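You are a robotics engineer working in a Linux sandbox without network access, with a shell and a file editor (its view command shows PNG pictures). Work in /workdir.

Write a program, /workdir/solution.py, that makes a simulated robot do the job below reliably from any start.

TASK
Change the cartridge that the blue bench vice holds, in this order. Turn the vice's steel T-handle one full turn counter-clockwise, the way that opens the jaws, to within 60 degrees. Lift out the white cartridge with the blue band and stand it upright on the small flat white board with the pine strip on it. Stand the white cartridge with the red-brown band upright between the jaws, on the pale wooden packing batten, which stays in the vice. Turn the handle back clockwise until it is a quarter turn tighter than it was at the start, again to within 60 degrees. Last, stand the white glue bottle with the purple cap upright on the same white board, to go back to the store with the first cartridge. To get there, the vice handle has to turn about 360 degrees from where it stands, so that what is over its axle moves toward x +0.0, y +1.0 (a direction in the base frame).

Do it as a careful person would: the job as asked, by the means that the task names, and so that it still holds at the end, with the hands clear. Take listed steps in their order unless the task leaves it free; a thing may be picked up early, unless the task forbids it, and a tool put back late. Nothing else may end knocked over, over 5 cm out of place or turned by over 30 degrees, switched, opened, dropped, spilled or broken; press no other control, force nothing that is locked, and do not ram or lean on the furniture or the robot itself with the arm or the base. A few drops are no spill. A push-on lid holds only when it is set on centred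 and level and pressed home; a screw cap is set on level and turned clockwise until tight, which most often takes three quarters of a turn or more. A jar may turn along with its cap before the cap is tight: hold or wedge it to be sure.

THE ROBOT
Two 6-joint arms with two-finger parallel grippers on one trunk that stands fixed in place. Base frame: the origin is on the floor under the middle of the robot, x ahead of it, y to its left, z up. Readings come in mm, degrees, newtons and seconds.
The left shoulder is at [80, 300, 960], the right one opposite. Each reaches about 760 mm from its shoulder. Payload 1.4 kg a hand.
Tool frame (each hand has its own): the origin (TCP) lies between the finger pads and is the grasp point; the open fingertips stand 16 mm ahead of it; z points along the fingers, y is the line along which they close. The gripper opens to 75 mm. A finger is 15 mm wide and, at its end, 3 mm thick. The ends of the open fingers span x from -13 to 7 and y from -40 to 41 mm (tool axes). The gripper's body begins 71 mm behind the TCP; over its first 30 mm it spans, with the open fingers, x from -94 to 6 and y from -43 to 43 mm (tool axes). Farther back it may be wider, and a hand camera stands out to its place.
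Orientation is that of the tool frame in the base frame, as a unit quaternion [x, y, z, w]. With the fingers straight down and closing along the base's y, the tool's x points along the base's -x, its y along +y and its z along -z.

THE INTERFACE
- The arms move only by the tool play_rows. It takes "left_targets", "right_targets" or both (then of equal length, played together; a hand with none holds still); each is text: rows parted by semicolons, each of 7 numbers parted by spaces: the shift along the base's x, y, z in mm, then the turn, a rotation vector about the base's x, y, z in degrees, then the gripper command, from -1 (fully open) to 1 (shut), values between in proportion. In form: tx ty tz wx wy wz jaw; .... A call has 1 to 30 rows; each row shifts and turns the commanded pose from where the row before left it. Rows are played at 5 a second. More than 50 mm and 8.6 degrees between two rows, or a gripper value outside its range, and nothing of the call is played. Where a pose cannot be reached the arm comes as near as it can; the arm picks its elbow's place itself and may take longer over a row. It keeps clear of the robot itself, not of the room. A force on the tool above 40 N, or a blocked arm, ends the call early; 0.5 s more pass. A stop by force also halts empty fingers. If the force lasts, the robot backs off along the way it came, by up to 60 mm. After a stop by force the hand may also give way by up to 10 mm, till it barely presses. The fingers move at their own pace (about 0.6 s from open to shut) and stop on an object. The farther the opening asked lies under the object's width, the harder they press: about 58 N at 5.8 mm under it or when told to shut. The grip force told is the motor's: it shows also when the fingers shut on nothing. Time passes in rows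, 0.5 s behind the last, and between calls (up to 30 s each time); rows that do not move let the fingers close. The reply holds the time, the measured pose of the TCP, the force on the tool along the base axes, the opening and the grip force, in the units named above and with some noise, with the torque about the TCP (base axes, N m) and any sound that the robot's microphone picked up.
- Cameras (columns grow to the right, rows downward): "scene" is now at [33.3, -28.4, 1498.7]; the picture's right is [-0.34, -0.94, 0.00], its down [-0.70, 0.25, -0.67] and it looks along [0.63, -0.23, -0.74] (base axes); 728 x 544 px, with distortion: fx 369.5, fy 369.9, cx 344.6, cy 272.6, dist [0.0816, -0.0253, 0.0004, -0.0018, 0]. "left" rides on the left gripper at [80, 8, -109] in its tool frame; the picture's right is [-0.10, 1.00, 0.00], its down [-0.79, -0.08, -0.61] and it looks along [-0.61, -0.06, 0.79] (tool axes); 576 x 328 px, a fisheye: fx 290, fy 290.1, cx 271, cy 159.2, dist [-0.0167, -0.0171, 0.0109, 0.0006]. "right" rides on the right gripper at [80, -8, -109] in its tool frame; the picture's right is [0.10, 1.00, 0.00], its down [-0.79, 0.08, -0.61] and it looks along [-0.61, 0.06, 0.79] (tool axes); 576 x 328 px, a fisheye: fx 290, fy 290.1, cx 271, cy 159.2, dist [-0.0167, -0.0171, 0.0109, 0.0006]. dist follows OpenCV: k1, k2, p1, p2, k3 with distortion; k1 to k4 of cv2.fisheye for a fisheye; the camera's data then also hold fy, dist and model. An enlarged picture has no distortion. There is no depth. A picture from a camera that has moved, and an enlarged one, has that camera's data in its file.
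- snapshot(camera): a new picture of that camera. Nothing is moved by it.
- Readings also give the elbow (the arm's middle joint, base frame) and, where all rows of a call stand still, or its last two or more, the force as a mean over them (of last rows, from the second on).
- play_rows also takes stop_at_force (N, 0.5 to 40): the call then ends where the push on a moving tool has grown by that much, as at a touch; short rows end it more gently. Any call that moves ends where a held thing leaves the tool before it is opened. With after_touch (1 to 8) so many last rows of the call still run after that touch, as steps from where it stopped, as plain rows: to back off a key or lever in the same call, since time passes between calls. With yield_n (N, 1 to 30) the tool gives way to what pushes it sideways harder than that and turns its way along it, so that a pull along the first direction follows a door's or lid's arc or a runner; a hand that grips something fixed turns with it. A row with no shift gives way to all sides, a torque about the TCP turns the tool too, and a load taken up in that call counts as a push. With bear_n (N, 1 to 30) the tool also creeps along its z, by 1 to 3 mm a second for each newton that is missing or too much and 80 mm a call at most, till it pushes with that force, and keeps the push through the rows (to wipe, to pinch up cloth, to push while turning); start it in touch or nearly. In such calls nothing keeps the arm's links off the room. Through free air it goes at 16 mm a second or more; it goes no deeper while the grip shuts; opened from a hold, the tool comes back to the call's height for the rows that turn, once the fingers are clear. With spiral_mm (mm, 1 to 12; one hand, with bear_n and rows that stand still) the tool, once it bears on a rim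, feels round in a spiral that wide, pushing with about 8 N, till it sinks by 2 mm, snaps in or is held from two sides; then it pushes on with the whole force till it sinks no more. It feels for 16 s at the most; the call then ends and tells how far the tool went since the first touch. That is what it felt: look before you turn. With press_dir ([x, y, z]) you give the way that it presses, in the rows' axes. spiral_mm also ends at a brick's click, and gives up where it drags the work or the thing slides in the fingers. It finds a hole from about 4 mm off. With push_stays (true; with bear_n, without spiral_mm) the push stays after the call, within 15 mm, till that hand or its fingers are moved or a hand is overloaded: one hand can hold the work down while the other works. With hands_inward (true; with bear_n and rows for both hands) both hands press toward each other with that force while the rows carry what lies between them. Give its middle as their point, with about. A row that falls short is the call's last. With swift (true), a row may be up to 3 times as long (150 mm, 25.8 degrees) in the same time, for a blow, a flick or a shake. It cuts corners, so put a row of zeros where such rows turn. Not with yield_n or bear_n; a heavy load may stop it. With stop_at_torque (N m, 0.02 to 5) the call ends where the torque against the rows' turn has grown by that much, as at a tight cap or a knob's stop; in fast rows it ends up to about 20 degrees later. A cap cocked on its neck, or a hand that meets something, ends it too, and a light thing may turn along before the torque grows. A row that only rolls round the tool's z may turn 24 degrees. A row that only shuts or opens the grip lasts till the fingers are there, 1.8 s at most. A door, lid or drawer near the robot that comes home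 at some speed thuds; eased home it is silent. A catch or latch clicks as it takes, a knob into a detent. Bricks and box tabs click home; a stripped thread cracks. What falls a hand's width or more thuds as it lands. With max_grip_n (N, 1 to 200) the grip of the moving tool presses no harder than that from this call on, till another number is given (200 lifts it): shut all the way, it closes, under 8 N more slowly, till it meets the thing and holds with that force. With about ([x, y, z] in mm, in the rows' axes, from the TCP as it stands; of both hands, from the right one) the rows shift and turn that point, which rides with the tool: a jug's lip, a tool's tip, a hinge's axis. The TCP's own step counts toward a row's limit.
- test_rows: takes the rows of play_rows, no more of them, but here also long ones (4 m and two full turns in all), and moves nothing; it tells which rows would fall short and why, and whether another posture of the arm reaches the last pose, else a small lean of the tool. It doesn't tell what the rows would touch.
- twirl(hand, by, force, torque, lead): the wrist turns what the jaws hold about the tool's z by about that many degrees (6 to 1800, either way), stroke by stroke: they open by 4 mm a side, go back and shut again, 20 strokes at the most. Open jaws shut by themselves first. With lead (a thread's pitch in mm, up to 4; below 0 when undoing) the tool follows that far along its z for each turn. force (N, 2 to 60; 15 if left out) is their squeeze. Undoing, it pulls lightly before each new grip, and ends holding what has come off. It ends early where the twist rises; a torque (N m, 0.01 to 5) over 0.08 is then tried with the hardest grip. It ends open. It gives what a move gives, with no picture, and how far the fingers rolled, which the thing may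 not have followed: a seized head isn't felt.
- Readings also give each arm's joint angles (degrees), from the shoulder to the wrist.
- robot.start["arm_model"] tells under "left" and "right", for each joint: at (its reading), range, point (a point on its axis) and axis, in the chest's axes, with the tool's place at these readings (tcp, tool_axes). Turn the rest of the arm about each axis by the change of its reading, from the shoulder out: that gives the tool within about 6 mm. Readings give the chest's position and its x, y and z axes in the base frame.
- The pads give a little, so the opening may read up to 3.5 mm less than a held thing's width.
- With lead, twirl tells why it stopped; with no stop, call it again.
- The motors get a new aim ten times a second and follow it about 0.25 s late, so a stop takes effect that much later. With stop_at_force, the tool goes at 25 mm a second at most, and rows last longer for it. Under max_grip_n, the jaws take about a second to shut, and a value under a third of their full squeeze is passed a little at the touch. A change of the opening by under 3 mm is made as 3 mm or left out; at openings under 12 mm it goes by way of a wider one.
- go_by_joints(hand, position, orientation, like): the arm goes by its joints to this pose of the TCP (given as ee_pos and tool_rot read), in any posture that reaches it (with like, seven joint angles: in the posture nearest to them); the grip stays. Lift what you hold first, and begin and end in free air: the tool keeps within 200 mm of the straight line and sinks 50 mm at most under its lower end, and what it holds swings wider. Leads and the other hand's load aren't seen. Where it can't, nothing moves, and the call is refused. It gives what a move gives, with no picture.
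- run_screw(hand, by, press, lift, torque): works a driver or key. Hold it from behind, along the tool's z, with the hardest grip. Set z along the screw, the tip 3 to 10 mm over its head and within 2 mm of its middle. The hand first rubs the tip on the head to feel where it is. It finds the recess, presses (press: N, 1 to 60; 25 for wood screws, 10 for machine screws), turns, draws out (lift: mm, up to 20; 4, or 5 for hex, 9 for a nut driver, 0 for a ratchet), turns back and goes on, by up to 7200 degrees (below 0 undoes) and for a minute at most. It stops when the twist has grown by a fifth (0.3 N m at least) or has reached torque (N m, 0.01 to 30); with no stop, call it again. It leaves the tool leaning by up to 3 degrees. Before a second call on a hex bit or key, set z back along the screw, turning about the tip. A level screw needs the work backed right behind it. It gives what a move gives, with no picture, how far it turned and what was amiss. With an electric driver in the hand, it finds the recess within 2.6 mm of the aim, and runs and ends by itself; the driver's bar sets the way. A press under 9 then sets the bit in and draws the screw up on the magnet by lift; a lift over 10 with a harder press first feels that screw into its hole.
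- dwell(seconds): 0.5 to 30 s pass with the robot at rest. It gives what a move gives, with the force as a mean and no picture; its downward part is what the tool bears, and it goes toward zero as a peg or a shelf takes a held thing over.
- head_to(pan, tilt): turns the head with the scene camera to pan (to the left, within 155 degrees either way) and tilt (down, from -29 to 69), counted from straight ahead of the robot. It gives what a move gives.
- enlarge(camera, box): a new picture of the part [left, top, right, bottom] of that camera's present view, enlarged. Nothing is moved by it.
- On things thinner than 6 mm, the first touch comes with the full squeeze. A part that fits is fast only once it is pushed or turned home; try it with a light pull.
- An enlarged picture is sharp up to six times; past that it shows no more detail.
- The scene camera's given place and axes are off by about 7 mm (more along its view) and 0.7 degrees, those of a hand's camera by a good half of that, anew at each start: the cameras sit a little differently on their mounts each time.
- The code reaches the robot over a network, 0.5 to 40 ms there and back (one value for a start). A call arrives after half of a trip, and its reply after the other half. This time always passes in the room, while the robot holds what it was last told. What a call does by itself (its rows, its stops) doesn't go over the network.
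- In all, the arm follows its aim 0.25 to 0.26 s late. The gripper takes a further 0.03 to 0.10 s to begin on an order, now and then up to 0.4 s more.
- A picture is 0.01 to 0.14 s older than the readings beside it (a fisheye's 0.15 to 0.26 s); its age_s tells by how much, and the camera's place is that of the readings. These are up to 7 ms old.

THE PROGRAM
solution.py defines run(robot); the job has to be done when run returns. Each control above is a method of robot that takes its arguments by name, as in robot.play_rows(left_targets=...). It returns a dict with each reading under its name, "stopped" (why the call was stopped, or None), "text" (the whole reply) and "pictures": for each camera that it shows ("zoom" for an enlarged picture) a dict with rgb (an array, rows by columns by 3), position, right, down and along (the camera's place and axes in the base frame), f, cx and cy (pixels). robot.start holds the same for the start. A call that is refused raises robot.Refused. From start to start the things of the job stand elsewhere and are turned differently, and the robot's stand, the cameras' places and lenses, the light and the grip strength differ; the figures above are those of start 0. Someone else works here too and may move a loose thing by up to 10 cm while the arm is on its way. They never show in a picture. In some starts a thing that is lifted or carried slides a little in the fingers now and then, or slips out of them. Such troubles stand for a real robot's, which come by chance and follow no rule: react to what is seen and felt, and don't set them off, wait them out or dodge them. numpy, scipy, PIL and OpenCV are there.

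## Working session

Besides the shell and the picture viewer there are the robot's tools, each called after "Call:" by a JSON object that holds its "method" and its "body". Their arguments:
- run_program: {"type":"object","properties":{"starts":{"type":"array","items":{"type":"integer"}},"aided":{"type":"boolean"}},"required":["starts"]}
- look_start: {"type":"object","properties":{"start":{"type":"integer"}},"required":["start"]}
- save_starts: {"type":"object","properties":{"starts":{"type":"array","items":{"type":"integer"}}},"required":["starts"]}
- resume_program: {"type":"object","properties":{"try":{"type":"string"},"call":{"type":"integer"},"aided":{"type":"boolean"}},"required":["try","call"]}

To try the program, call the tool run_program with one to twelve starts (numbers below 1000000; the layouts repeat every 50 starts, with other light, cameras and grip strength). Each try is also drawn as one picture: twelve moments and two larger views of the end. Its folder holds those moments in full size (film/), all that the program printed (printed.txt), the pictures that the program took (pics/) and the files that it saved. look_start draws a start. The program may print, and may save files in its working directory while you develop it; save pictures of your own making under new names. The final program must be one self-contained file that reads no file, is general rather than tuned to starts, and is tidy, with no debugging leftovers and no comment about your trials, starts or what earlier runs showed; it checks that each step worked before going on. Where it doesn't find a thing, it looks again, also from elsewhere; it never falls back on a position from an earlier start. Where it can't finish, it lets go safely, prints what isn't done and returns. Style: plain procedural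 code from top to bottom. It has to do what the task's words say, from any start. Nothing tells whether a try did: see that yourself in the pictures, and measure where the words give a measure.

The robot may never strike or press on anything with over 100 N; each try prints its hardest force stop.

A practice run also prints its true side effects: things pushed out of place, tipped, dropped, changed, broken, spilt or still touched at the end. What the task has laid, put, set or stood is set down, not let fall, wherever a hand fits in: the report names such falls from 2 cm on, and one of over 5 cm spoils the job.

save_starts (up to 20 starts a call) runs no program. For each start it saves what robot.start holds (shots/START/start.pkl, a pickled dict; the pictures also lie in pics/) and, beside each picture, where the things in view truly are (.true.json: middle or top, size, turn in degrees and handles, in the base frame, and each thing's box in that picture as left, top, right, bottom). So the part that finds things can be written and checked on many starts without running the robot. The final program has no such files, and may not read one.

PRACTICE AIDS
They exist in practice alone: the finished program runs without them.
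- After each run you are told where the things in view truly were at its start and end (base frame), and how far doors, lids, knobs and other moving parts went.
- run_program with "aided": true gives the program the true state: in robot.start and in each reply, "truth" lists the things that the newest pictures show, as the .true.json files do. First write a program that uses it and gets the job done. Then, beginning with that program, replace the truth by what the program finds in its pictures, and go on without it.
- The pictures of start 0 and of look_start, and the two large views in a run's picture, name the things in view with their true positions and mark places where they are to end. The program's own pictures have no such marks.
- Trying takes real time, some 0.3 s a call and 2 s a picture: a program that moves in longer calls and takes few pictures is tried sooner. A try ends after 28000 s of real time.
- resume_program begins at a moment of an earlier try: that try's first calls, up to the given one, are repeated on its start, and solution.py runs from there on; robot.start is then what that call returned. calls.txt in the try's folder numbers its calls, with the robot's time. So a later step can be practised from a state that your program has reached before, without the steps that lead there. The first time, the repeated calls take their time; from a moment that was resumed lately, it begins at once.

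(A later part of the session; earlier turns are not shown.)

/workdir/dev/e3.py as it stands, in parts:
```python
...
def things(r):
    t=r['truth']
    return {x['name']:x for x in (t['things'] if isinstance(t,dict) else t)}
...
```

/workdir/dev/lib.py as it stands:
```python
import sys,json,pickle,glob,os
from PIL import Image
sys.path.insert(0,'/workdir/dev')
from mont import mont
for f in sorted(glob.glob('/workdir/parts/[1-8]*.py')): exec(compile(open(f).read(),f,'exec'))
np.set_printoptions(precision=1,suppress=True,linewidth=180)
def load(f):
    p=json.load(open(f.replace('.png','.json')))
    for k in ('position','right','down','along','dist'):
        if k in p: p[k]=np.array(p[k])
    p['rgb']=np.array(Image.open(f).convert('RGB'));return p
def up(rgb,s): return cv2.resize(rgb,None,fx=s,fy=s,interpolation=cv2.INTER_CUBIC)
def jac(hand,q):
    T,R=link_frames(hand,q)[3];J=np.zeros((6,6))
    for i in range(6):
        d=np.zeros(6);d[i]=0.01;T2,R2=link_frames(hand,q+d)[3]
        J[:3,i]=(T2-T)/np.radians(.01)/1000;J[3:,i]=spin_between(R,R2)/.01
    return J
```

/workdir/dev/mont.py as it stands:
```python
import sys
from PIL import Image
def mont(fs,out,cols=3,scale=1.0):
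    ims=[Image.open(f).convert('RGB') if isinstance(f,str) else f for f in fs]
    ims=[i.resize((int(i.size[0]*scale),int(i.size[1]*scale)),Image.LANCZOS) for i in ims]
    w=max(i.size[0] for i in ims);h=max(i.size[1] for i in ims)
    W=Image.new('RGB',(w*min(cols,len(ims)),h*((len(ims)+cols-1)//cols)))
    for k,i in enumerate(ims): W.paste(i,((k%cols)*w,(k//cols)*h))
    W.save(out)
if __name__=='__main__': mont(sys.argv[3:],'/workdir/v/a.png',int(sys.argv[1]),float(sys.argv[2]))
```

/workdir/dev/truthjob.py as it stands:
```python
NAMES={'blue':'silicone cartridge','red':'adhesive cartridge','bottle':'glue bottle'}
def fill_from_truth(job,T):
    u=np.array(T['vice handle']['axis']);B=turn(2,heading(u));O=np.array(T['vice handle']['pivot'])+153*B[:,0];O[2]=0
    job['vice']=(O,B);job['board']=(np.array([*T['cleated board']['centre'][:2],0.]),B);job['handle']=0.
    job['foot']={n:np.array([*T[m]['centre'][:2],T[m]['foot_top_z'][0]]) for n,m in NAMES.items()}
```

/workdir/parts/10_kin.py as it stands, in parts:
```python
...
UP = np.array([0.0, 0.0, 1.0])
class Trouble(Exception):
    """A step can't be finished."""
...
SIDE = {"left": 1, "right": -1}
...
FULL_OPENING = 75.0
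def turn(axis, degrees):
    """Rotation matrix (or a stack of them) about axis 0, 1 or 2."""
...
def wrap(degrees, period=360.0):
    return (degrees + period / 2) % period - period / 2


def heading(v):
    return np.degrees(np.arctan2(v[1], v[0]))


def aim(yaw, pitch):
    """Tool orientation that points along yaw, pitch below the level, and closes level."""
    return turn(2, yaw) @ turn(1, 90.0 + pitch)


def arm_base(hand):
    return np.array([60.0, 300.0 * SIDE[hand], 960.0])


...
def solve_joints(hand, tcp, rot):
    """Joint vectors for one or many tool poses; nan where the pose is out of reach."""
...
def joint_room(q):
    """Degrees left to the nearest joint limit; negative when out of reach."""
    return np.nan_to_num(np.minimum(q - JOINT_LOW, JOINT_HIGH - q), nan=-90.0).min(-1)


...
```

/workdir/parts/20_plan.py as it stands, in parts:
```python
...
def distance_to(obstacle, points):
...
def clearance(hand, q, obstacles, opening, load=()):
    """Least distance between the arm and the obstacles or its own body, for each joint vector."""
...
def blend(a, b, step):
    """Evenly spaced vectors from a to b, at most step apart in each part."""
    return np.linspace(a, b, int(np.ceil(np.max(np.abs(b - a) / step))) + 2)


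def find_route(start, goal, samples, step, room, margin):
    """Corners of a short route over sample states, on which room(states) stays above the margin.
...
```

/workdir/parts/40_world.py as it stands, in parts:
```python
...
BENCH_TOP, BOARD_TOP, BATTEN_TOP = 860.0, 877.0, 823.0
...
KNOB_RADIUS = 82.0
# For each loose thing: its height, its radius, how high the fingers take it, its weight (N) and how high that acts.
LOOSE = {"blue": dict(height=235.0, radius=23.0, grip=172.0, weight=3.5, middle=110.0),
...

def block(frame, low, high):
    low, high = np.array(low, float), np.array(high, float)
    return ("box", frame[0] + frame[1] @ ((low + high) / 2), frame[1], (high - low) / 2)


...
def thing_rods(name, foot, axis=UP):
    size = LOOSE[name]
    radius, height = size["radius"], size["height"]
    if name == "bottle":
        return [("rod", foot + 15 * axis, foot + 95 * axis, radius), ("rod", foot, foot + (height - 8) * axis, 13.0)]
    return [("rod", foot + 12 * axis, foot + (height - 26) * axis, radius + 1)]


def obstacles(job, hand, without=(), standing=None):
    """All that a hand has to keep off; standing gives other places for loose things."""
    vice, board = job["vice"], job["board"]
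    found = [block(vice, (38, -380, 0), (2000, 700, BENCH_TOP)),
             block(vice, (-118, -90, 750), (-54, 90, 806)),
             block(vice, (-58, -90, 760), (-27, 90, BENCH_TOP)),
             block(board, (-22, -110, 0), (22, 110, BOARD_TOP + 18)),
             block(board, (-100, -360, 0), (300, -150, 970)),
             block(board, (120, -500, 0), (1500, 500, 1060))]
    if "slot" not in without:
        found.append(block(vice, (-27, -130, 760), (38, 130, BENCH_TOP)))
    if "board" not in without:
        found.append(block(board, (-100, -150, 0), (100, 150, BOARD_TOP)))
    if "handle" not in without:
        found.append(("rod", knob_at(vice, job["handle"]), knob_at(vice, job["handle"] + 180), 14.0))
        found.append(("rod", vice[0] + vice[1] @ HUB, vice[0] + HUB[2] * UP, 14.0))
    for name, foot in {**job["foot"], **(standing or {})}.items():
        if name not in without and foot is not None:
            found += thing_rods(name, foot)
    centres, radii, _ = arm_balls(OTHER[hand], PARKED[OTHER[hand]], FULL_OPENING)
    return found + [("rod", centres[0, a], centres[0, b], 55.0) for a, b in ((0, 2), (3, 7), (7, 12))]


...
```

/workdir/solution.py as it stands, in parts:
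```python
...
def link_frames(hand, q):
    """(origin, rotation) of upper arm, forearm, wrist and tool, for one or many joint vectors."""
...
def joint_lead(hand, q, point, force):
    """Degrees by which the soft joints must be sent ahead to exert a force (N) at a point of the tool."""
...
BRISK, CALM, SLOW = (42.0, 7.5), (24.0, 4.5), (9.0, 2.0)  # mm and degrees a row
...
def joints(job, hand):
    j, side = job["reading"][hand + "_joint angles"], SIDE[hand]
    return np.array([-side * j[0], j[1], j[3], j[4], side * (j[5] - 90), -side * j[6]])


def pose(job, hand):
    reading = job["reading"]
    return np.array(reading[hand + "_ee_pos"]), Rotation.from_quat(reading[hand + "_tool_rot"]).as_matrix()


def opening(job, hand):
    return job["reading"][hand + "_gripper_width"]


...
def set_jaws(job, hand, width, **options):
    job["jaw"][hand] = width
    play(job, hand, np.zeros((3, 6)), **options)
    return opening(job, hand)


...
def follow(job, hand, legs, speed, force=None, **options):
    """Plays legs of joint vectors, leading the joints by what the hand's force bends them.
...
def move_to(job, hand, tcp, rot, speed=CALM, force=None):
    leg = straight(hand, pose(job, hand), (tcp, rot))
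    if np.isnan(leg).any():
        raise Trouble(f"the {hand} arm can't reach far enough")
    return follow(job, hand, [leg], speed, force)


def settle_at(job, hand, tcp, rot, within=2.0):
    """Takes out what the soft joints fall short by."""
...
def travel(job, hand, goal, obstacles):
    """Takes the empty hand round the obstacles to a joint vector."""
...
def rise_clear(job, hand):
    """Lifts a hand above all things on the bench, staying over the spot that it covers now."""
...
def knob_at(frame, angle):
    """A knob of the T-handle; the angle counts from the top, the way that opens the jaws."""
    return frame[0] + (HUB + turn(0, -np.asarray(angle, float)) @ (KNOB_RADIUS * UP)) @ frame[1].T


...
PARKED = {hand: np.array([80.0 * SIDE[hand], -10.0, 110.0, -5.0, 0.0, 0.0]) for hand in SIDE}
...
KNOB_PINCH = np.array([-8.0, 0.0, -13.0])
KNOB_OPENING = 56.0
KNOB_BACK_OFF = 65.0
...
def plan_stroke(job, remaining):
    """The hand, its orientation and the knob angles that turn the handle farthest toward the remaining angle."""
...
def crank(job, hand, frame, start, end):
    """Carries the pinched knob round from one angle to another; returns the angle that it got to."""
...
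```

View /workdir/v/a.png

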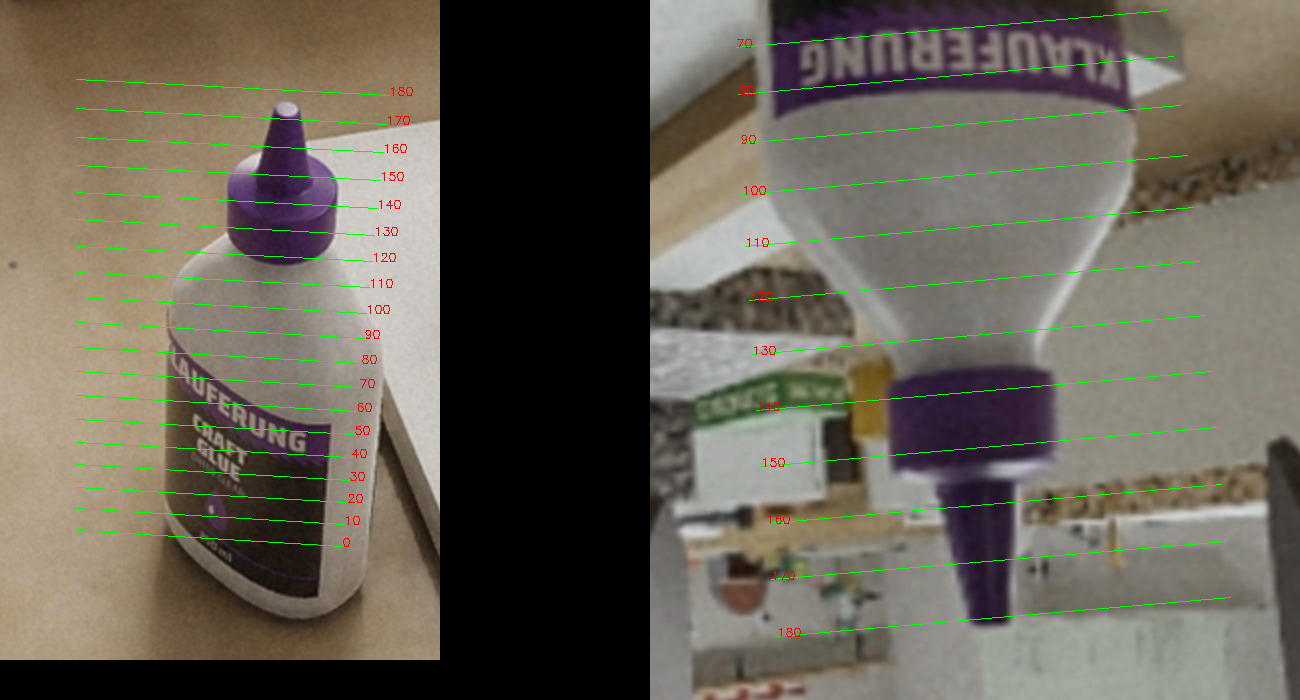

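```bash
cd /workdir; python3 - <<'E'
p='parts/40_world.py';s=open(p).read()
a=s.index('# For each loose thing');b=s.index('def block')
s=s[:a]+'''# For each loose thing: its height and radius, how high it is gripped and how wide it is there, where that lies in the
# tool frame, its weight (N) and how high that acts.
CARTRIDGE = dict(height=235.0, radius=23.0, grip=172.0, width=46.0, pinch=np.array([-6.0, 0.0, -12.0]), weight=4.0, middle=110.0)
BOTTLE = dict(height=175.0, radius=33.0, grip=141.0, width=27.0, pinch=np.array([-4.0, 0.0, -4.0]), weight=3.3, middle=60.0)
LOOSE = {"blue": CARTRIDGE, "red": CARTRIDGE, "bottle": BOTTLE}


'''+s[b:]
open(p,'w').write(s)
E
cat > parts/50_grip.py <<'E'

# ---------------------------------------------------------------- choosing grips
# A hold is the foot of a thing in the tool frame and the orientation of the tool that, at yaw 0, keeps the thing upright.

PITCHES = (0.0, 8.0, 16.0, 24.0, 32.0, 40.0)
BACK_OFF = 85.0
BOARD_SPOTS = (-105.0, -55.0, 0.0, 55.0, 105.0)


def planned_hold(name, pitch):
    rot = aim(0.0, pitch)
    return LOOSE[name]["pinch"] - LOOSE[name]["grip"] * rot.T @ UP, rot


def holding_pose(hold, foot, yaw):
    """Tool pose that has a held thing stand upright at a place; foot and yaw may be stacks."""
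    rot = turn(2, yaw) @ hold[1]
    return foot - rot @ hold[0], rot


def way_out(yaw, slope):
    """The step by which the open fingers leave a thing."""
    return -BACK_OFF * aim(yaw, slope)[..., 2]


def best_stance(hand, name, feet, pitch, blockers):
    """(merit, yaw, slope of the way out) for a hand that comes to a thing at feet[0] and moves it through the other feet."""
    direct, hold = heading(feet[0] - arm_base(hand)), planned_hold(name, pitch)
    yaws = direct + np.arange(-75.0, 76.0, 7.5)
    held = np.array([solve_joints(hand, *holding_pose(hold, foot, yaws)) for foot in feet])
    best, in_reach = (-np.inf, direct, pitch), joint_room(held).min(0) > 0
    if not in_reach.any():
        return best
    yaws, held = yaws[in_reach], held[:, in_reach]
    room = clearance(hand, held.reshape(-1, 6), blockers, 60.0).reshape(len(feet), -1).min(0)
    merit = np.minimum(room, 4 * joint_room(held).min(0))
    tcp, rot = holding_pose(hold, feet[0], yaws)
    for slope in {0.0, pitch, pitch + 25}:
        out = np.array([solve_joints(hand, tcp + share * way_out(yaws, slope), rot) for share in (0, 0.33, 0.67, 1)])
        room = clearance(hand, out.reshape(-1, 6), blockers, FULL_OPENING).reshape(4, -1).min(0)
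        total = np.minimum(np.minimum(merit, room), 4 * joint_room(out).min(0))
        total = np.minimum(total, 35 + 0.1 * total) - 0.06 * np.abs(yaws - direct) - 0.08 * abs(slope - pitch)
        best = max(best, (total.max(), yaws[total.argmax()], slope))
    return best


def goal_feet(job, name, spot):
    """The way of a thing's foot from where it is to stand out into the free air.

    The spot is a distance along the board, or for the red cartridge the end of the vice's slot by which it comes in."""
    if name == "red":
        frame, slide = job["vice"], BATTEN_TOP + 17
        way = [(-1, 12 * spot, BATTEN_TOP), (-2, 12 * spot, slide), (-2, 80 * spot, slide), (-2, 108 * spot, slide),
               (-4, 128 * spot, slide), (-4, 128 * spot, BENCH_TOP + 40)]
    else:
        frame, across = job["board"], -66 if name == "bottle" else -62
        way = [(across, spot, BOARD_TOP), (across, spot, BOARD_TOP + 45)]
    return frame[0] + np.array(way) @ frame[1].T


def lift_feet(foot):
    return np.array([foot, [*foot[:2], max(foot[2] + 30, BENCH_TOP + 35)]])


def grip_options(job, name, hands=SIDE, pitches=PITCHES):
    """Ways to move a thing from where it stands to its goal, the best first."""
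    others = [rod for other, foot in job["foot"].items() if other != name for rod in thing_rods(other, foot)]
    options = []
    for hand in hands:
        blockers = obstacles(job, hand, (name,))
        for pitch in pitches:
            take = best_stance(hand, name, lift_feet(job["foot"][name]), pitch, blockers)
            for spot in () if take[0] < 0 else (1, -1) if name == "red" else BOARD_SPOTS:
                feet = goal_feet(job, name, spot)
                free = min([distance_to(rod, feet + 50 * UP).min() - LOOSE[name]["radius"] for rod in others] + [99])
                put = best_stance(hand, name, feet, pitch, blockers) if free > 10 else (-np.inf,)
                if put[0] > 0:
                    merit = min(take[0], put[0], free) + 0.1 * (take[0] + put[0]) - 0.1 * abs(pitch - 20)
                    options.append(dict(merit=merit, hand=hand, pitch=pitch, take=take[1:], put=put[1:], spot=spot))
    return sorted(options, key=lambda option: -option["merit"])


def choose_option(job, name):
    """The best way to move a thing; the blue cartridge goes where it leaves the later steps room."""
    options, best, tried = grip_options(job, name), (-np.inf, None), set()
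    for option in options:
        if option["spot"] in tried or option["merit"] <= best[0]:
            continue
        tried.add(option["spot"])
        merit, later = option["merit"], {**job, "foot": dict(job["foot"])}
        later["foot"][name] = goal_feet(job, name, option["spot"])[0]
        for following in ("red", "bottle") if name == "blue" else ():
            if following in job["foot"]:
                merit = min(merit, 8 + max([next_one["merit"] for next_one in grip_options(later, following)] + [-30]))
                later["foot"][following] = goal_feet(job, "red", 1)[0]
        best = max(best, (merit, option), key=lambda pair: pair[0])
    if best[1] is None:
        raise Trouble(f"no hand can take the {TITLE[name]} to its place")
    return best[1]


def carry_route(hand, name, hold, start, goal, blockers):
    """Legs of joint vectors that carry an upright thing; start and goal are (x, y, z of its foot, yaw)."""
    size = LOOSE[name]
    load = [(*(hold[0] + z * hold[1].T @ UP), size["radius"] + 2)
            for z in np.arange(size["radius"] - 3, size["height"] - 15, 30.0)]

    def to_joints(states):
        return solve_joints(hand, *holding_pose(hold, states[:, :3], states[:, 3]))

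    def room(states):
        q = to_joints(states)
        return np.minimum(clearance(hand, q, blockers, size["width"], load), 8 * joint_room(q))

    step = np.array([10.0, 10.0, 7.0, 3.0])
    rng = np.random.default_rng(2)
    goal = np.append(goal[:3], start[3] + wrap(goal[3] - start[3]))
    for margin, spread in ((28.0, 1.0), (18.0, 1.6), (10.0, 2.4)):
        samples = start + rng.uniform(-0.1, 1.1, (400, 1)) * (goal - start)
        samples += rng.normal(size=(400, 4)) * rng.uniform(0.2, spread, (400, 1)) * [90, 90, 0, 20]
        samples[:, 2] = BENCH_TOP + 45 + rng.exponential(30 * spread ** 2, 400)
        corners = find_route(start, goal, samples, step, room, margin)
        if corners is not None:
            return [to_joints(blend(a, b, step)) for a, b in zip(corners, corners[1:])]
    return None
E
python3 - <<'E'
p='/workdir/parts/40_world.py';s=open(p).read()
s=s.replace('''LOOSE = {"blue": CARTRIDGE, "red": CARTRIDGE, "bottle": BOTTLE}
''','''LOOSE = {"blue": CARTRIDGE, "red": CARTRIDGE, "bottle": BOTTLE}
TITLE = {"blue": "blue-band cartridge", "red": "red-band cartridge", "bottle": "glue bottle"}
''')
s=s.replace('def obstacles(job, hand, without=(), standing=None):\n    """All that a hand has to keep off; standing gives other places for loose things."""','def obstacles(job, hand, without=()):\n    """All that a hand has to keep off."""')
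s=s.replace('''    for name, foot in {**job["foot"], **(standing or {})}.items():
        if name not in without and foot is not None:''','''    for name, foot in job["foot"].items():
        if name not in without:''')
s=s.replace('''    if "slot" not in without:
        found.append(block(vice, (-27, -130, 760), (38, 130, BENCH_TOP)))
    if "board" not in without:
        found.append(block(board, (-100, -150, 0), (100, 150, BOARD_TOP)))
''','')
s=s.replace('''             block(vice, (-58, -90, 760), (-27, 90, BENCH_TOP)),
''','''             block(vice, (-58, -90, 760), (38, 90, BENCH_TOP)),
             block(vice, (-27, -130, 760), (38, 130, BATTEN_TOP)),
             block(board, (-100, -150, 0), (100, 150, BOARD_TOP)),
''')
open(p,'w').write(s)
E
cat > dev/t6.py <<'E'
from lib import *
import time
exec(open('dev/truthjob.py').read())
for s in eval(sys.argv[1]):
    T={}
    for c in ['scene','right','left']:
        for t in json.load(open(f'shots/{s}/pics/000_{c}.true.json'))['things']: T[t['name']]=t
    job={};fill_from_truth(job,T);t0=time.time();out=f'{s:2d}'
    for name in ('blue','red','bottle'):
        try: o=choose_option(job,name)
        except Trouble as e: out+=str(e);break
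        h=o['hand'];feet=goal_feet(job,name,o['spot'])
        legs=carry_route(h,name,planned_hold(name,o['pitch']),np.r_[lift_feet(job['foot'][name])[-1],o['take'][0]],np.r_[feet[-1],o['put'][0]],obstacles(job,h,(name,)))
        out+=f" | {name} {o['merit']:3.0f} {h[0]} p{o['pitch']:2.0f} y{o['take'][0]:4.0f},{o['put'][0]:4.0f} s{o['spot']:4.0f} n{len(legs) if legs else None}"
        job['foot'][name]=feet[0]
    print(out,'%.1f'%(time.time()-t0),flush=True)
E
export OMP_NUM_THREADS=1; python3 dev/t6.py 'range(0,15)' > v/o1.txt & python3 dev/t6.py 'range(15,30)' > v/o2.txt; wait; cat v/o1.txt v/o2.txt
```

```text
 0 | blue  52 r p24 y -19,  -0 s   0 n1 | red  35 r p40 y  25, -20 s   1 n3 | bottle  45 l p 0 y -23, -50 s 105 n1 10.5
 1 | blue  53 r p24 y -22,  -3 s   0 n1 | red  45 r p24 y -12, -23 s   1 n2 | bottle  46 l p 8 y -22, -62 s 105 n2 4.7
 2 | blue  41 r p 0 y  41,  42 s 105 n1 | red  50 r p16 y  61,  18 s   1 n1 | bottle  44 l p 8 y  -2,  11 s -55 n2 2.2
 3 | blue  50 l p16 y -32,   6 s   0 n1 | red  49 l p16 y -22, -32 s   1 n1 | bottle  48 l p24 y  -1, -27 s 105 n2 2.1
 4 | blue  48 l p16 y -31,  13 s -55 n1 | red  48 r p24 y  60,  27 s   1 n1 | bottle  53 l p32 y  -0,  -9 s 105 n2 3.0
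 5 | blue  53 r p24 y -19,  -2 s   0 n1 | red  51 r p24 y  32, -20 s   1 n1 | bottle  43 r p24 y  19, -44 s 105 n1 4.1
 6 | blue  50 r p24 y  14,  20 s -55 n1 | red  48 l p24 y  -5, -48 s   1 n2 | bottle  52 l p24 y -19, -21 s 105 n2 3.5
 7 | blue  53 r p32 y -38, -25 s   0 n1 | red  48 r p24 y  11, -40 s   1 n1 | bottle  45 r p24 y   2, -65 s 105 n2 4.3
 8 | blue  49 r p16 y -28, -29 s-105 n1 | red  39 r p24 y -35, -29 s   1 n2 | bottle  52 r p24 y  15, -36 s 105 n1 8.9
 9 | blue  50 r p24 y -13,  -4 s   0 n1 | red  30 r p40 y  74,  -7 s   1 n2 | bottle  46 l p 8 y -23, -47 s 105 n2 9.8
10 | blue  51 r p24 y -10,   3 s  55 n1 | red  48 r p24 y  28, -26 s   1 n1 | bottle  43 r p 8 y  25, -29 s-105 n2 5.6
11 | blue  50 l p24 y -31,  -5 s   0 n1 | red  47 r p16 y  62,  27 s   1 n2 | bottle  48 l p24 y  19, -23 s 105 n2 3.0
12 | blue  51 r p24 y -18,  -5 s   0 n1 | red  50 r p24 y  28, -19 s   1 n1 | bottle  44 r p24 y  16, -46 s 105 n2 3.3
13 | blue  49 l p16 y -28,  11 s   0 n1 | red  48 l p16 y   4, -28 s   1 n1 | bottle  47 l p24 y  12, -21 s 105 n1 1.6
14 | blue  46 r p24 y -32,   8 s 105 n1 | red  30 r p40 y  68, -33 s   1 n2 | bottle  43 r p32 y  -8, -20 s -55 n2 10.9
15 | blue  36 l p 0 y -40, -23 s   0 n1 | red  47 r p16 y  54,  18 s   1 n1 | bottle  48 l p24 y  -6, -28 s 105 n1 2.7
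16 | blue  49 l p16 y -28,  12 s   0 n1 | red  46 l p16 y  13, -28 s   1 n2 | bottle  47 l p24 y  15, -27 s 105 n1 1.8
17 | blue  51 r p24 y  29,  15 s   0 n1 | red  51 l p24 y -10, -48 s   1 n1 | bottle  46 l p16 y -15, -44 s 105 n1 1.9
18 | blue  52 r p24 y -19,   8 s 105 n1 | red  52 r p24 y  28, -20 s   1 n1 | bottle  45 r p16 y -13, -31 s -55 n3 10.1
19 | blue  46 l p 8 y -28,  -3 s   0 n1 | red  46 l p16 y   5, -13 s   1 n2 | bottle  48 l p24 y  11, -21 s 105 n2 2.3
20 | blue  52 r p40 y -32,   1 s 105 n1 | red  51 r p24 y  30, -37 s  -1 n2 | bottle  46 r p16 y   1, -34 s -55 n2 13.2
21 | blue  36 l p 0 y -40,   3 s   0 n1 | red  47 r p 8 y  60,  18 s   1 n2 | bottle  48 l p24 y  22, -23 s 105 n1 2.7
22 | blue  50 r p24 y -32, -20 s -55 n1 | red  46 r p24 y -19, -37 s  -1 n2 | bottle  51 r p16 y -18,  -1 s 105 n2 14.2
23 | blue  41 r p 0 y  41,  25 s   0 n1 | red  38 l p 8 y -38, -25 s   1 n2 | bottle  48 l p24 y  23, -28 s 105 n1 3.9
24 | blue  52 r p40 y -32, -11 s   0 n1 | red  32 r p24 y -22, -33 s   1 n2 | bottle  44 r p24 y  20, -43 s 105 n1 9.9
25 | blue  44 l p16 y -32, -61 s   0 n2 | red  50 r p16 y  59,  22 s   1 n2 | bottle  48 l p24 y  -2, -25 s 105 n2 2.8
26 | blue  52 r p24 y -25,  -7 s   0 n1 | red  22 r p32 y  79, -26 s   1 n2 | bottle  44 r p24 y  19, -41 s 105 n1 9.9
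27 | blue  50 r p24 y  14,  20 s -55 n1 | red  47 l p24 y -11, -48 s   1 n1 | bottle  51 l p24 y  -5, -20 s 105 n1 2.3
28 | blue  50 r p24 y -13,  -3 s   0 n1 | red  26 r p16 y -33, -29 s   1 n2 | bottle  46 l p 8 y -40, -47 s 105 n2 9.8
29 | blue  52 r p24 y -28, -18 s   0 n1 | red  47 r p24 y  -6, -29 s   1 n2 | bottle  45 r p24 y  10, -43 s 105 n1 4.8
```

```bash
cd /workdir; cat > parts/80_steps.py <<'E'

# ---------------------------------------------------------------- the steps

def park(job, hand):
    travel(job, hand, PARKED[hand], obstacles(job, hand))


def stroke(job, hand, rot, start, end):
    """Pinches the knob at one angle and cranks it toward another."""
    back = -KNOB_BACK_OFF * rot[:, 2]
    tcp = knob_at(job["vice"], start) - rot @ KNOB_PINCH
    job["jaw"][hand] = KNOB_OPENING
    travel(job, hand, solve_joints(hand, tcp + back, rot), obstacles(job, hand))
    settle_at(job, hand, tcp + back, rot, 5.0)
    thought = job["handle"]
    offset = see_handle(job, hand)
    if offset is None or abs(job["handle"] - thought) > 12:
        return
    start += job["handle"] - thought
    tcp = knob_at(job["vice"], start) + offset - rot @ KNOB_PINCH
    move_to(job, hand, tcp + 0.7 * back, rot)
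    if not move_to(job, hand, tcp, rot):
        settle_at(job, hand, tcp, rot, 3.0)
        if 14 < set_jaws(job, hand, 0.0) < 24:
            job["handle"] += crank(job, hand, start, end) - start
        set_jaws(job, hand, KNOB_OPENING)
    move_to(job, hand, pose(job, hand)[0] + back, rot)


def turn_handle(job, target):
    """Turns the handle to an angle that counts from its start, the way that opens the jaws."""
    busy = None
    for _ in range(16):
        if abs(target - job["handle"]) < 20:
            if busy is None:
                return
            park(job, busy)
            busy = None
            see_vice(job)
            continue
        hand, rot, start, end = plan_stroke(job, target - job["handle"])
        if busy not in (None, hand):
            park(job, busy)
        busy = hand
        print('stroke',hand,rot[:,2],start,end) #DEBUG
        stroke(job, hand, rot, start, end)
    raise Trouble("the handle doesn't get to its angle")


def take(job, name, option):
    """Grips a standing thing; returns the hold, or None if the thing wasn't there."""
    hand, (yaw, slope), size = option["hand"], option["take"], LOOSE[name]
    hold, out = planned_hold(name, option["pitch"]), way_out(yaw, slope)
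    tcp, rot = holding_pose(hold, job["foot"][name], yaw)
    job["jaw"][hand] = FULL_OPENING
    travel(job, hand, solve_joints(hand, tcp + out, rot), obstacles(job, hand))
    settle_at(job, hand, tcp + out, rot, 5.0)
    foot = see_standing(job, hand, name, job["foot"][name])
    if foot is None:
        return None
    tcp = holding_pose(hold, foot, yaw)[0]
    move_to(job, hand, tcp + 0.7 * out, rot)
    move_to(job, hand, tcp, rot)
    foot = see_standing(job, hand, name, foot)
    if foot is not None:
        settle_at(job, hand, *holding_pose(hold, foot, yaw), 3.0)
        if abs(set_jaws(job, hand, 0.0) - size["width"]) < 5:
            tcp, rot = pose(job, hand)
            foot = np.append(foot[:2], job["foot"][name][2])
            return rot.T @ (foot - tcp) * [1, 0, 1], turn(2, -yaw) @ rot
        set_jaws(job, hand, FULL_OPENING)
    move_to(job, hand, pose(job, hand)[0] + out, rot)
    return None


def bring(job, hand, hold, foot, yaw, speed=SLOW, within=3.0):
    """Takes a held thing straight to a place; tells by how much it is still off."""
    tcp, rot = holding_pose(hold, foot, yaw)
    move_to(job, hand, tcp, rot, speed)
    settle_at(job, hand, tcp, rot, within)
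    return held_foot(job, hand, hold) - foot


def held_foot(job, hand, hold):
    tcp, rot = pose(job, hand)
    return tcp + rot @ hold[0]


def lower_until_standing(job, hand, name):
    """Lets the weight of the held thing down on what lies under it; tells whether it came to stand."""
    point, force = job["push"][hand]
    for _ in range(6):
        q, height = joints(job, hand), pose(job, hand)[0][2]
        step = -0.6 * LOOSE[name]["weight"] * UP
        free_fall = height - link_frames(hand, q + joint_lead(hand, q, point, step))[3][0][2]
        force = force + step
        follow(job, hand, [np.array([q] * 6)], (4.0, 1.0), force)
        print('   lower',round(free_fall,1),round(height-pose(job,hand)[0][2],1),force[2].round(1)) #DEBUG
        if force[2] < 0 and height - pose(job, hand)[0][2] < 0.4 * free_fall:
            return True
    return False


def carry(job, name, option, hold):
    """Lifts the gripped thing, takes it to its goal and lets go of it there."""
    hand, size, (yaw, slope) = option["hand"], LOOSE[name], option["put"]
    start = np.append(lift_feet(job["foot"][name])[-1], option["take"][0])
    seen = see_hold(job, hand, name, hold)
    job["push"][hand] = (hold[0] + size["middle"] * hold[1].T @ UP, np.zeros(3))
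    tcp, rot = pose(job, hand)
    move_to(job, hand, tcp + 3 * UP, rot, SLOW, size["weight"] * UP)
    bring(job, hand, hold, start[:3], start[3], CALM, 6.0)
    see_hold(job, hand, name, hold)
    feet = goal_feet(job, name, option["spot"])
    legs = carry_route(hand, name, hold, start, np.append(feet[-1], yaw), obstacles(job, hand, (name,)))
    if legs is None:
        raise Trouble(f"no clear way for the {TITLE[name]}")
    follow(job, hand, legs, CALM)
    bring(job, hand, hold, feet[-1], yaw)
    if opening(job, hand) < size["width"] - 8:
        raise Trouble("lost it")
    see_hold(job, hand, name, hold)
    feet = feet - see_hover(job, hand, name, hold)
    for foot in feet[:0:-1]:
        off = bring(job, hand, hold, foot, yaw)
        print('   way off',off) #DEBUG
    off = bring(job, hand, hold, feet[0] + 6 * UP, yaw)
    print('   down off',off) #DEBUG
    lower_until_standing(job, hand, name)
    print('   stands off',held_foot(job, hand, hold)-feet[0]) #DEBUG
    job["push"][hand] = (np.zeros(3), np.zeros(3))
    set_jaws(job, hand, FULL_OPENING)
    job["foot"][name] = goal_feet(job, name, option["spot"])[0]
    move_to(job, hand, pose(job, hand)[0] + way_out(yaw, slope), holding_pose(hold, feet[0], yaw)[1])


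def in_place(job, name):
    """Whether a thing was last seen standing where the job wants it."""
    frame, height, reach = (job["vice"], BATTEN_TOP, (12, 60)) if name == "red" else (job["board"], BOARD_TOP, (85, 135))
    at = (job["foot"][name] - frame[0]) @ frame[1]
    return abs(at[2] - height) < 5 and np.all(np.abs(at[:2]) < reach)


def move_thing(job, name):
    for _ in range(5):
        if in_place(job, name):
            return
        option = choose_option(job, name)
        print(name,option) #DEBUG
        hold = take(job, name, option)
        if hold is not None:
            carry(job, name, option, hold)
        park(job, option["hand"])
        see_things(job)
    raise Trouble(f"the {TITLE[name]} doesn't get to its place")


def clear_arms(job):
    """Takes both arms out of the camera's way, high over whatever is on the bench."""
    bench = [("box", np.array([900.0, 0.0, 550.0]), np.eye(3), np.array([650.0, 900.0, 550.0]))]
    for hand in SIDE:
        rise_clear(job, hand)
        travel(job, hand, PARKED[hand], bench)
E
cat > dev/e5.py <<'E'

import pickle,time
LOG=[]
_act=act
def act(job,control,**k):
    r=_act(job,control,**k)
    LOG.append((control,k,{a:b for a,b in r.items() if a!='pictures'},job.get('tag'),dict(job.get('note',{}))))
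    if r.get('stopped'): print('STOP',len(LOG),r['stopped'])
    if 'sound' in r.get('text','').lower() or 'thud' in r.get('text',''): print('SOUND',len(LOG),[l for l in r['text'].split('\n') if 'sound' in l.lower() or 'thud' in l])
    for x in r.get('truth') or []:
        old=job.setdefault('truth',{}).get(x['name'])
        if old and 'centre' in x and np.abs(np.array(old['centre'])-x['centre']).max()>4 and x['name']!=job.get('moving') and 'vice' not in x['name']: print('JUMP',len(LOG),x['name'],old['centre'],x['centre'],x.get('tilt'),[pose(job,h)[0] for h in SIDE])
        job['truth'][x['name']]=x
    return r
def run(robot):
    np.set_printoptions(precision=1,suppress=True,linewidth=200)
    job=dict(robot=robot,reading=robot.start,jaw={'left':75.,'right':75.},push={h:(np.zeros(3),np.zeros(3)) for h in SIDE})
    job['crank force']=7.
    try:
        clear_arms(job)
        snap(job,'scene','first');fill_from_truth(job,job['truth'])
        see_vice(job);see_things(job)
        turn_handle(job,360)
        see_things(job)
        move_thing(job,'blue');move_thing(job,'red')
        turn_handle(job,-90)
        see_things(job)
        move_thing(job,'bottle')
    except Trouble as e:
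        print('TROUBLE',e);see_things(job)
    finally: pickle.dump(LOG,open('log.pkl','wb'))
def snap(job,cam,tag):
    job['tag']=tag;act(job,'snapshot',camera=cam);job['tag']=None
def face(job,P):
    d=P-[30,0,1495];act(job,'head_to',pan=float(heading(d)),tilt=float(np.degrees(np.arctan2(-d[2],np.hypot(d[0],d[1])))));return np.linalg.norm(d)
def zoom(job,P,w,tag):
    pic=job['robot'].start['pictures']['scene']
    w=w/face(job,P)*pic['f'];c=(pic['cx'],pic['cy']);job['tag']=tag
    act(job,'enlarge',camera='scene',box=[int(c[0]-w),int(c[1]-w*.75),int(c[0]+w),int(c[1]+w*.75)]);job['tag']=None
def true_foot(job,name):
    t=job['truth'][NAMES[name]];return np.array([*t['centre'][:2],t['foot_top_z'][0]])
def see_vice(job):
    zoom(job,job['vice'][0]+job['vice'][1]@[-80,0,810],220,'vice')
    t=720-job['truth']['vice handle']['now'];print('handle thought',job['handle'],'true',t);job['handle']=t
def see_things(job):
    job['moving']=None
    face(job,job['vice'][0]+job['vice'][1]@[100,200,900]);snap(job,'scene','wide')
    if not job.get('board seen',0)%2: zoom(job,job['board'][0]+877*UP,260,'board')
    job['board seen']=job.get('board seen',0)+1
    job['board']=(np.array([*job['truth']['cleated board']['centre'][:2],0.]),turn(2,job['truth']['cleated board']['yaw']-90))
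    for n in NAMES:
        f=true_foot(job,n)
        if np.abs(f-job['foot'][n]).max()>1 or job['board seen']==1:
            print('  sees',n,f-job['foot'][n],job['truth'][NAMES[n]]['tilt']);zoom(job,f+110*UP,190,n+' stands')
        job['foot'][n]=f
        if job['truth'][NAMES[n]]['tilt']>20 and not job.get('down'): job['down']=1;raise Trouble('lies')
def see_handle(job,hand):
    snap(job,hand,'handle look')
    t=720-job['truth']['vice handle']['now'];print(' handle thought',round(job['handle']),'true',round(t));job['handle']=t
    return -4*t/360*job['vice'][1][:,0]
def see_standing(job,hand,name,foot):
    job['note']=dict(name=name,foot=foot);snap(job,hand,name+' near')
    f=true_foot(job,name)
    return f if np.linalg.norm(f-foot)<25 else None
def see_hold(job,hand,name,hold):
    job['moving']=NAMES[name];job['note']=dict(name=name,hold=hold);snap(job,hand,name+' held')
    t=job['truth'][NAMES[name]];tcp,rot=pose(job,hand)
    print('  true-pred',t['centre']-(tcp+rot@(hold[0]+LOOSE[name]['height']/2*hold[1].T@UP)),'tilt',t['tilt'],'w',opening(job,hand))
def see_hover(job,hand,name,hold):
    job['note']=dict(name=name,hold=hold,hand=hand)
    zoom(job,held_foot(job,hand,hold),240,name+' hover')
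    return np.zeros(3)
E
cat > dev/build.sh <<'E'
#!/bin/sh
cd /workdir; cat parts/[1-8]*.py dev/truthjob.py $1 > solution.py; python3 -c "import ast;ast.parse(open('solution.py').read())"
E
chmod +x dev/build.sh; dev/build.sh dev/e5.py
```

```text
(no output)
```

Call:
{"method": "run_program", "body": {"starts": [20,1,2,6,7,13,26,9,15,23,28,11], "aided": true}}

```text
start 20: the program ran to its end; ended at 550 s after 355 calls; force stops 1, the hardest at 43 N; side effects: none; picture: runs/009_start20/film.png
truly, at the start (base frame, mm): vice handle middle [201.0, -510.0, 777.0], turned to 720.0 degrees (shut 0.0, open 4900.0); silicone cartridge middle [362.0, -490.0, 940.0], turned 0.0 degrees; cleated board middle [570.0, -401.0, 868.0], turned 90.0 degrees; adhesive cartridge middle [485.0, -54.0, 977.0], turned 12.0 degrees; pale batten middle [361.0, -510.0, 808.0], turned 0.0 degrees; glue bottle middle [599.0, -141.0, 947.0], turned 99.0 degrees; vice jaw middle [322.0, -510.0, 813.0], slid to 6.0 (shut -2.0, open 55.0); worktop end piece middle [620.0, -651.0, 914.0], turned 0.0 degrees; pine cleat middle [570.0, -401.0, 886.0], turned 90.0 degrees
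truly, at the end (base frame, mm): vice handle middle [202.0, -510.0, 777.0], turned to 804.5 degrees (shut 0.0, open 4900.0); silicone cartridge middle [508.0, -295.0, 994.0], turned 30.0 degrees; cleated board middle [570.0, -401.0, 868.0], turned 90.0 degrees; adhesive cartridge middle [362.0, -507.0, 940.0], turned -60.0 degrees; pale batten middle [362.0, -510.0, 808.0], turned 0.0 degrees; glue bottle middle [511.0, -453.0, 964.0], turned 71.0 degrees
truly, parts that move: vice handle turns from 0 (shut) to 4900 (open) degrees: 720 at the start, 358.7 to 804.5 on the way, 804.5 at the end; vice jaw slides from -2 (shut) to 55 (open) mm: 6 at the start, 2 to 6.9 on the way, 6.9 at the end; left cleat screw slides from -1 (shut) to 27 (open) mm: 26 at the start, 26 to 26 on the way, 26 at the end; back right carcass screw slides from -1 (shut) to 23 (open) mm: 0 at the start, 0 to 0 on the way, 0 at the end; front right carcass screw slides from -1 (shut) to 23 (open) mm: 0 at the start, 0 to 0 on the way, 0 at the end; right cleat screw slides from -1 (shut) to 27 (open) mm: 26 at the start, 26 to 26 on the way, 26 at the end
.6 r 82.0 u -1.1
   crank -50 -39.7 f 18.6 r 83.8 u -1.7
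STOP 226 stopped in row 4 (right hand): the arm was blocked (hand on something outside); the commanded pose is now the measured one
stroke right [ 0. -0. -1.] -39.65347430036195 -94.65347430036195
 handle thought 320 true 325
   crank -47 -55.0 f 9.1 r 83.9 u -1.1
   crank -79 -82.3 f 6.5 r 82.4 u -2.0
   crank -95 -95.7 f 5.7 r 81.6 u -1.2
stroke right [ 0.2  0.5 -0.8] -95.7083362041526 -150.7083362041526
 handle thought 264 true 265
   crank -107 -100.1 f 10.3 r 82.5 u -0.6
   crank -112 -109.9 f 11.3 r 83.1 u -0.6
   crank -134 -134.6 f 11.0 r 83.6 u -0.8
   crank -151 -152.2 f 10.5 r 83.6 u -1.6
stroke right [ 0.2  0.5 -0.8] 27.752637250141248 -152.24736274985875
 handle thought 208 true 212
   crank 20 19.3 f 8.4 r 80.9 u 0.3
   crank -5 -0.2 f 9.4 r 82.1 u -0.1
   crank -24 -16.4 f 11.0 r 83.2 u -0.5
   crank -40 -22.0 f 14.7 r 83.5 u -0.7
   crank -46 -32.0 f 16.8 r 84.4 u -1.4
   crank -56 -41.1 f 17.1 r 85.2 u -1.8
   crank -65 -43.0 f 17.4 r 85.4 u -2.1
   crank -67 -43.1 f 17.4 r 85.2 u -2.2
   crank -67 -43.1 f 17.4 r 85.2 u -2.2
stroke right [ 0. -0. -1.] -43.139997737757085 -88.13999773775708
 handle thought 137 true 145
   crank -47 -48.3 f 7.1 r 83.3 u -1.2
   crank -72 -72.9 f 6.7 r 82.5 u -1.3
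   crank -88 -88.4 f 6.5 r 81.9 u -1.6
stroke right [ 0.2  0.5 -0.8] -88.38346534515597 -153.38346534515597
 handle thought 92 true 92
   crank -100 -94.0 f 8.0 r 82.5 u -0.2
   crank -106 -103.7 f 9.0 r 82.8 u -0.7
   crank -128 -126.6 f 9.5 r 83.0 u -0.9
   crank -151 -153.4 f 8.6 r 83.7 u -1.6
stroke right [ 0. -0. -1.] 26.551239329119568 -88.44876067088043
 handle thought 27 true 30
   crank 18 22.2 f 8.0 r 81.5 u -0.1
   crank 10 13.0 f 8.5 r 82.4 u -0.2
   crank -11 -6.9 f 9.3 r 83.6 u -0.7
   crank -31 -28.0 f 9.9 r 84.0 u -1.0
   crank -52 -51.1 f 10.2 r 83.6 u -1.4
   crank -75 -75.4 f 10.0 r 82.5 u -2.0
   crank -88 -85.1 f 12.7 r 81.4 u -1.7
handle thought -85.11698207811312 true -84.5
  sees red [2. 0. 0.] 0
bottle {'merit': np.float64(44.90646443329257), 'hand': 'right', 'pitch': 32.0, 'take': (np.float64(1.4355702735299936), 32.0), 'put': (np.float64(-34.35899417569472), 32.0), 'spot': -55.0}
  true-pred [ 1.  -0.8  0.5] tilt 1 w 28.1
  true-pred [ 0.4 -0.3 -1.3] tilt 1 w 28.1
  true-pred [  0.5   3.8 -13.4] tilt 2 w 27.4
   way off [ 2.8 -0.2  1.1]
   down off [ 8.  -2.5  6.9]
   lower 16.0 0.9 1.3
   lower 16.1 1.1 -0.7
   stands off [ 7.2 -2.4 10.9]
  sees bottle [7. 3. 0.] 0

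start 1: the program ran to its end; ended at 410 s after 267 calls; force stops 0; side effects: none; picture: runs/009_start1/film.png
truly, at the start (base frame, mm): vice handle middle [251.0, -460.0, 777.0], turned to 720.0 degrees (shut 0.0, open 4900.0); silicone cartridge middle [412.0, -440.0, 940.0], turned 0.0 degrees; cleated board middle [620.0, -326.0, 868.0], turned 90.0 degrees; adhesive cartridge middle [509.0, -6.0, 977.0], turned 132.0 degrees; pale batten middle [411.0, -460.0, 808.0], turned 0.0 degrees; glue bottle middle [482.0, -119.0, 947.0], turned -88.0 degrees; vice jaw middle [372.0, -460.0, 813.0], slid to 6.0 (shut -2.0, open 55.0); pine cleat middle [620.0, -326.0, 886.0], turned 90.0 degrees; worktop end piece middle [670.0, -576.0, 914.0], turned 0.0 degrees
truly, at the end (base frame, mm): vice handle middle [252.0, -460.0, 777.0], turned to 803.1 degrees (shut 0.0, open 4900.0); silicone cartridge middle [550.0, -315.0, 994.0], turned 20.0 degrees; cleated board middle [620.0, -326.0, 868.0], turned 90.0 degrees; adhesive cartridge middle [412.0, -437.0, 940.0], turned 120.0 degrees; pale batten middle [412.0, -460.0, 808.0], turned 0.0 degrees; glue bottle middle [558.0, -207.0, 964.0], turned -134.0 degrees
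truly, parts that move: vice handle turns from 0 (shut) to 4900 (open) degrees: 720 at the start, 374.1 to 803.1 on the way, 803.1 at the end; vice jaw slides from -2 (shut) to 55 (open) mm: 6 at the start, 2.2 to 6.9 on the way, 6.9 at the end; back right carcass screw slides from -1 (shut) to 23 (open) mm: 0 at the start, 0 to 0 on the way, 0 at the end; front right carcass screw slides from -1 (shut) to 23 (open) mm: 0 at the start, 0 to 0 on the way, 0 at the end; right cleat screw slides from -1 (shut) to 27 (open) mm: 26 at the start, 26 to 26 on the way, 26 at the end; left cleat screw slides from -1 (shut) to 27 (open) mm: 26 at the start, 26 to 26 on the way, 26 at the end
y off [-1.7  0.3 -2.5]
   way off [ -0.6 -20.9   4.2]
   way off [1.8 4.1 0.9]
   down off [ 1.5 -3.2  1. ]
   lower 18.3 7.1 1.6
   lower 18.7 2.3 -0.8
   stands off [-3.4  2.5 -2.2]
  sees red [-1. 11.  0.] 0
stroke right [ 0.2  0.5 -0.8] -14.100000000000023 -139.10000000000002
 handle thought 346 true 346
   crank -26 -19.6 f 9.3 r 81.2 u -2.2
   crank -32 -21.8 f 11.4 r 80.8 u -2.9
   crank -34 -23.2 f 13.7 r 80.8 u -3.7
   crank -35 -24.7 f 15.9 r 80.6 u -4.3
   crank -37 -30.1 f 17.3 r 81.0 u -4.5
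STOP 167 stopped in row 4 (right hand): the held thing left the tool; the commanded pose is now the measured one
stroke right [ 0.2  0.5 -0.8] -30.11067770564307 -140.11067770564307
 handle thought 330 true 312
stroke right [ 0.2  0.5 -0.8] -48.5 -138.5
 handle thought 312 true 312
   crank -60 -63.6 f 7.1 r 84.0 u -2.2
STOP 181 stopped in row 5 (right hand): the held thing left the tool; the commanded pose is now the measured one
stroke right [ 0.2  0.5 -0.8] -63.577978161403166 -138.57797816140317
 handle thought 296 true 274
stroke right [ 0. -0. -1.] 94.5 -115.5
 handle thought 274 true 274
   crank 82 83.7 f 8.4 r 82.2 u 0.4
   crank 60 61.3 f 9.4 r 81.7 u 0.1
   crank 37 37.6 f 9.5 r 82.0 u 0.4
   crank 14 8.4 f 8.3 r 82.8 u 1.3
   crank -16 -17.9 f 7.9 r 82.2 u 2.5
   crank -42 -41.4 f 8.0 r 80.9 u 3.4
   crank -65 -65.3 f 8.0 r 79.6 u 4.5
   crank -89 -88.7 f 8.5 r 78.8 u 5.1
   crank -113 -114.1 f 7.9 r 78.7 u 6.0
stroke right [ 0.  -0.3 -1. ] 65.91342308116697 -89.08657691883303
 handle thought 66 true 71
   crank 59 61.8 f 7.9 r 80.8 u -0.4
   crank 38 40.1 f 8.6 r 81.3 u -0.1
   crank 16 14.5 f 8.2 r 81.3 u 1.0
   crank -10 -11.6 f 7.7 r 80.6 u 2.3
   crank -36 -35.2 f 7.9 r 79.2 u 3.2
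   crank -59 -58.6 f 8.4 r 78.0 u 4.2
   crank -83 -81.0 f 10.3 r 78.3 u 5.4
   crank -89 -88.5 f 10.8 r 78.3 u 5.9
handle thought -88.45379214393 true -83.10000000000002
  sees red [3. 0. 0.] 0
bottle {'merit': np.float64(43.71334221122145), 'hand': 'left', 'pitch': 0.0, 'take': (np.float64(-22.295616397778566), 0.0), 'put': (np.float64(-69.02376484024711), 0.0), 'spot': 105.0}
  true-pred [ 7.8 13.   0.1] tilt 2 w 27.4
  true-pred [ 7.2 12.7 -2.6] tilt 3 w 27.4
  true-pred [ 9.2 12.3 -4.4] tilt 5 w 27.4
STOP 254 stopped in row 3 (left hand): the arm was blocked; the commanded pose is now the measured one
   way off [ 0.5  0.5 -0.5]
   down off [ 3.6 -2.7 -1.1]
   lower 27.0 1.9 1.3
   lower 26.6 1.5 -0.7
   stands off [0.6 0.2 1.7]
  sees bottle [ 4. 14.  0.] 0

start 2: the program ran to its end; ended at 517 s after 325 calls; force stops 0; side effects: none; picture: runs/009_start2/film.png
truly, at the start (base frame, mm): vice handle middle [574.0, -218.0, 777.0], turned to 720.0 degrees (shut 0.0, open 4900.0); silicone cartridge middle [672.0, -91.0, 940.0], turned 45.0 degrees; cleated board middle [720.0, 157.0, 868.0], turned 135.0 degrees; adhesive cartridge middle [395.0, 293.0, 977.0], turned 66.0 degrees; pale batten middle [687.0, -105.0, 808.0], turned 45.0 degrees; glue bottle middle [539.0, 284.0, 947.0], turned -101.0 degrees; vice jaw middle [659.0, -133.0, 813.0], slid to 6.0 (shut -2.0, open 55.0); pine cleat middle [720.0, 157.0, 886.0], turned 135.0 degrees
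truly, at the end (base frame, mm): vice handle middle [574.0, -218.0, 777.0], turned to 806.3 degrees (shut 0.0, open 4900.0); silicone cartridge middle [601.0, 178.0, 994.0], turned 45.0 degrees; cleated board middle [720.0, 157.0, 868.0], turned 135.0 degrees; adhesive cartridge middle [681.0, -98.0, 940.0], turned 15.0 degrees; pale batten middle [687.0, -105.0, 808.0], turned 45.0 degrees; glue bottle middle [706.0, 62.0, 964.0], turned -115.0 degrees
truly, parts that move: vice handle turns from 0 (shut) to 4900 (open) degrees: 720 at the start, 359.4 to 806.3 on the way, 806.3 at the end; vice jaw slides from -2 (shut) to 55 (open) mm: 6 at the start, 2 to 7 on the way, 7 at the end; left cleat screw slides from -1 (shut) to 27 (open) mm: 26 at the start, 26 to 26 on the way, 26 at the end; front right carcass screw slides from -1 (shut) to 23 (open) mm: 0 at the start, 0 to 0 on the way, 0 at the end; back right carcass screw slides from -1 (shut) to 23 (open) mm: 0 at the start, 0 to 0 on the way, 0 at the end; right cleat screw slides from -1 (shut) to 27 (open) mm: 26 at the start, 26 to 26 on the way, 26 at the end
 blocked (hand on something outside); the commanded pose is now the measured one
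stroke right [ 0.4 -0.  -0.9] 19.276914533687204 -90.7230854663128
 handle thought 19 true 24
   crank 12 19.2 f 9.1 r 80.8 u -1.6
   crank 7 17.5 f 10.9 r 80.8 u -2.0
   crank 5 16.3 f 12.9 r 80.5 u -2.2
   crank 4 15.5 f 14.9 r 80.3 u -2.2
   crank 4 14.3 f 16.8 r 80.3 u -2.6
STOP 228 stopped in row 4 (right hand): the arm was blocked (hand on something outside); the commanded pose is now the measured one
stroke right [ 0.4 -0.  -0.9] 14.348657831625786 -90.65134216837421
 handle thought 14 true 19
   crank 7 15.2 f 9.3 r 81.1 u -1.5
   crank 3 13.6 f 11.1 r 80.8 u -1.9
   crank 2 12.7 f 13.2 r 80.8 u -2.1
   crank 1 11.5 f 15.2 r 80.8 u -2.6
   crank 0 10.4 f 17.2 r 80.7 u -2.7
   crank -2 9.3 f 19.2 r 80.6 u -2.6
STOP 245 stopped in row 4 (right hand): the arm was blocked (hand on something outside); the commanded pose is now the measured one
stroke right [ 0.4 -0.  -0.9] 9.346097565608858 -90.65390243439114
 handle thought 9 true 15
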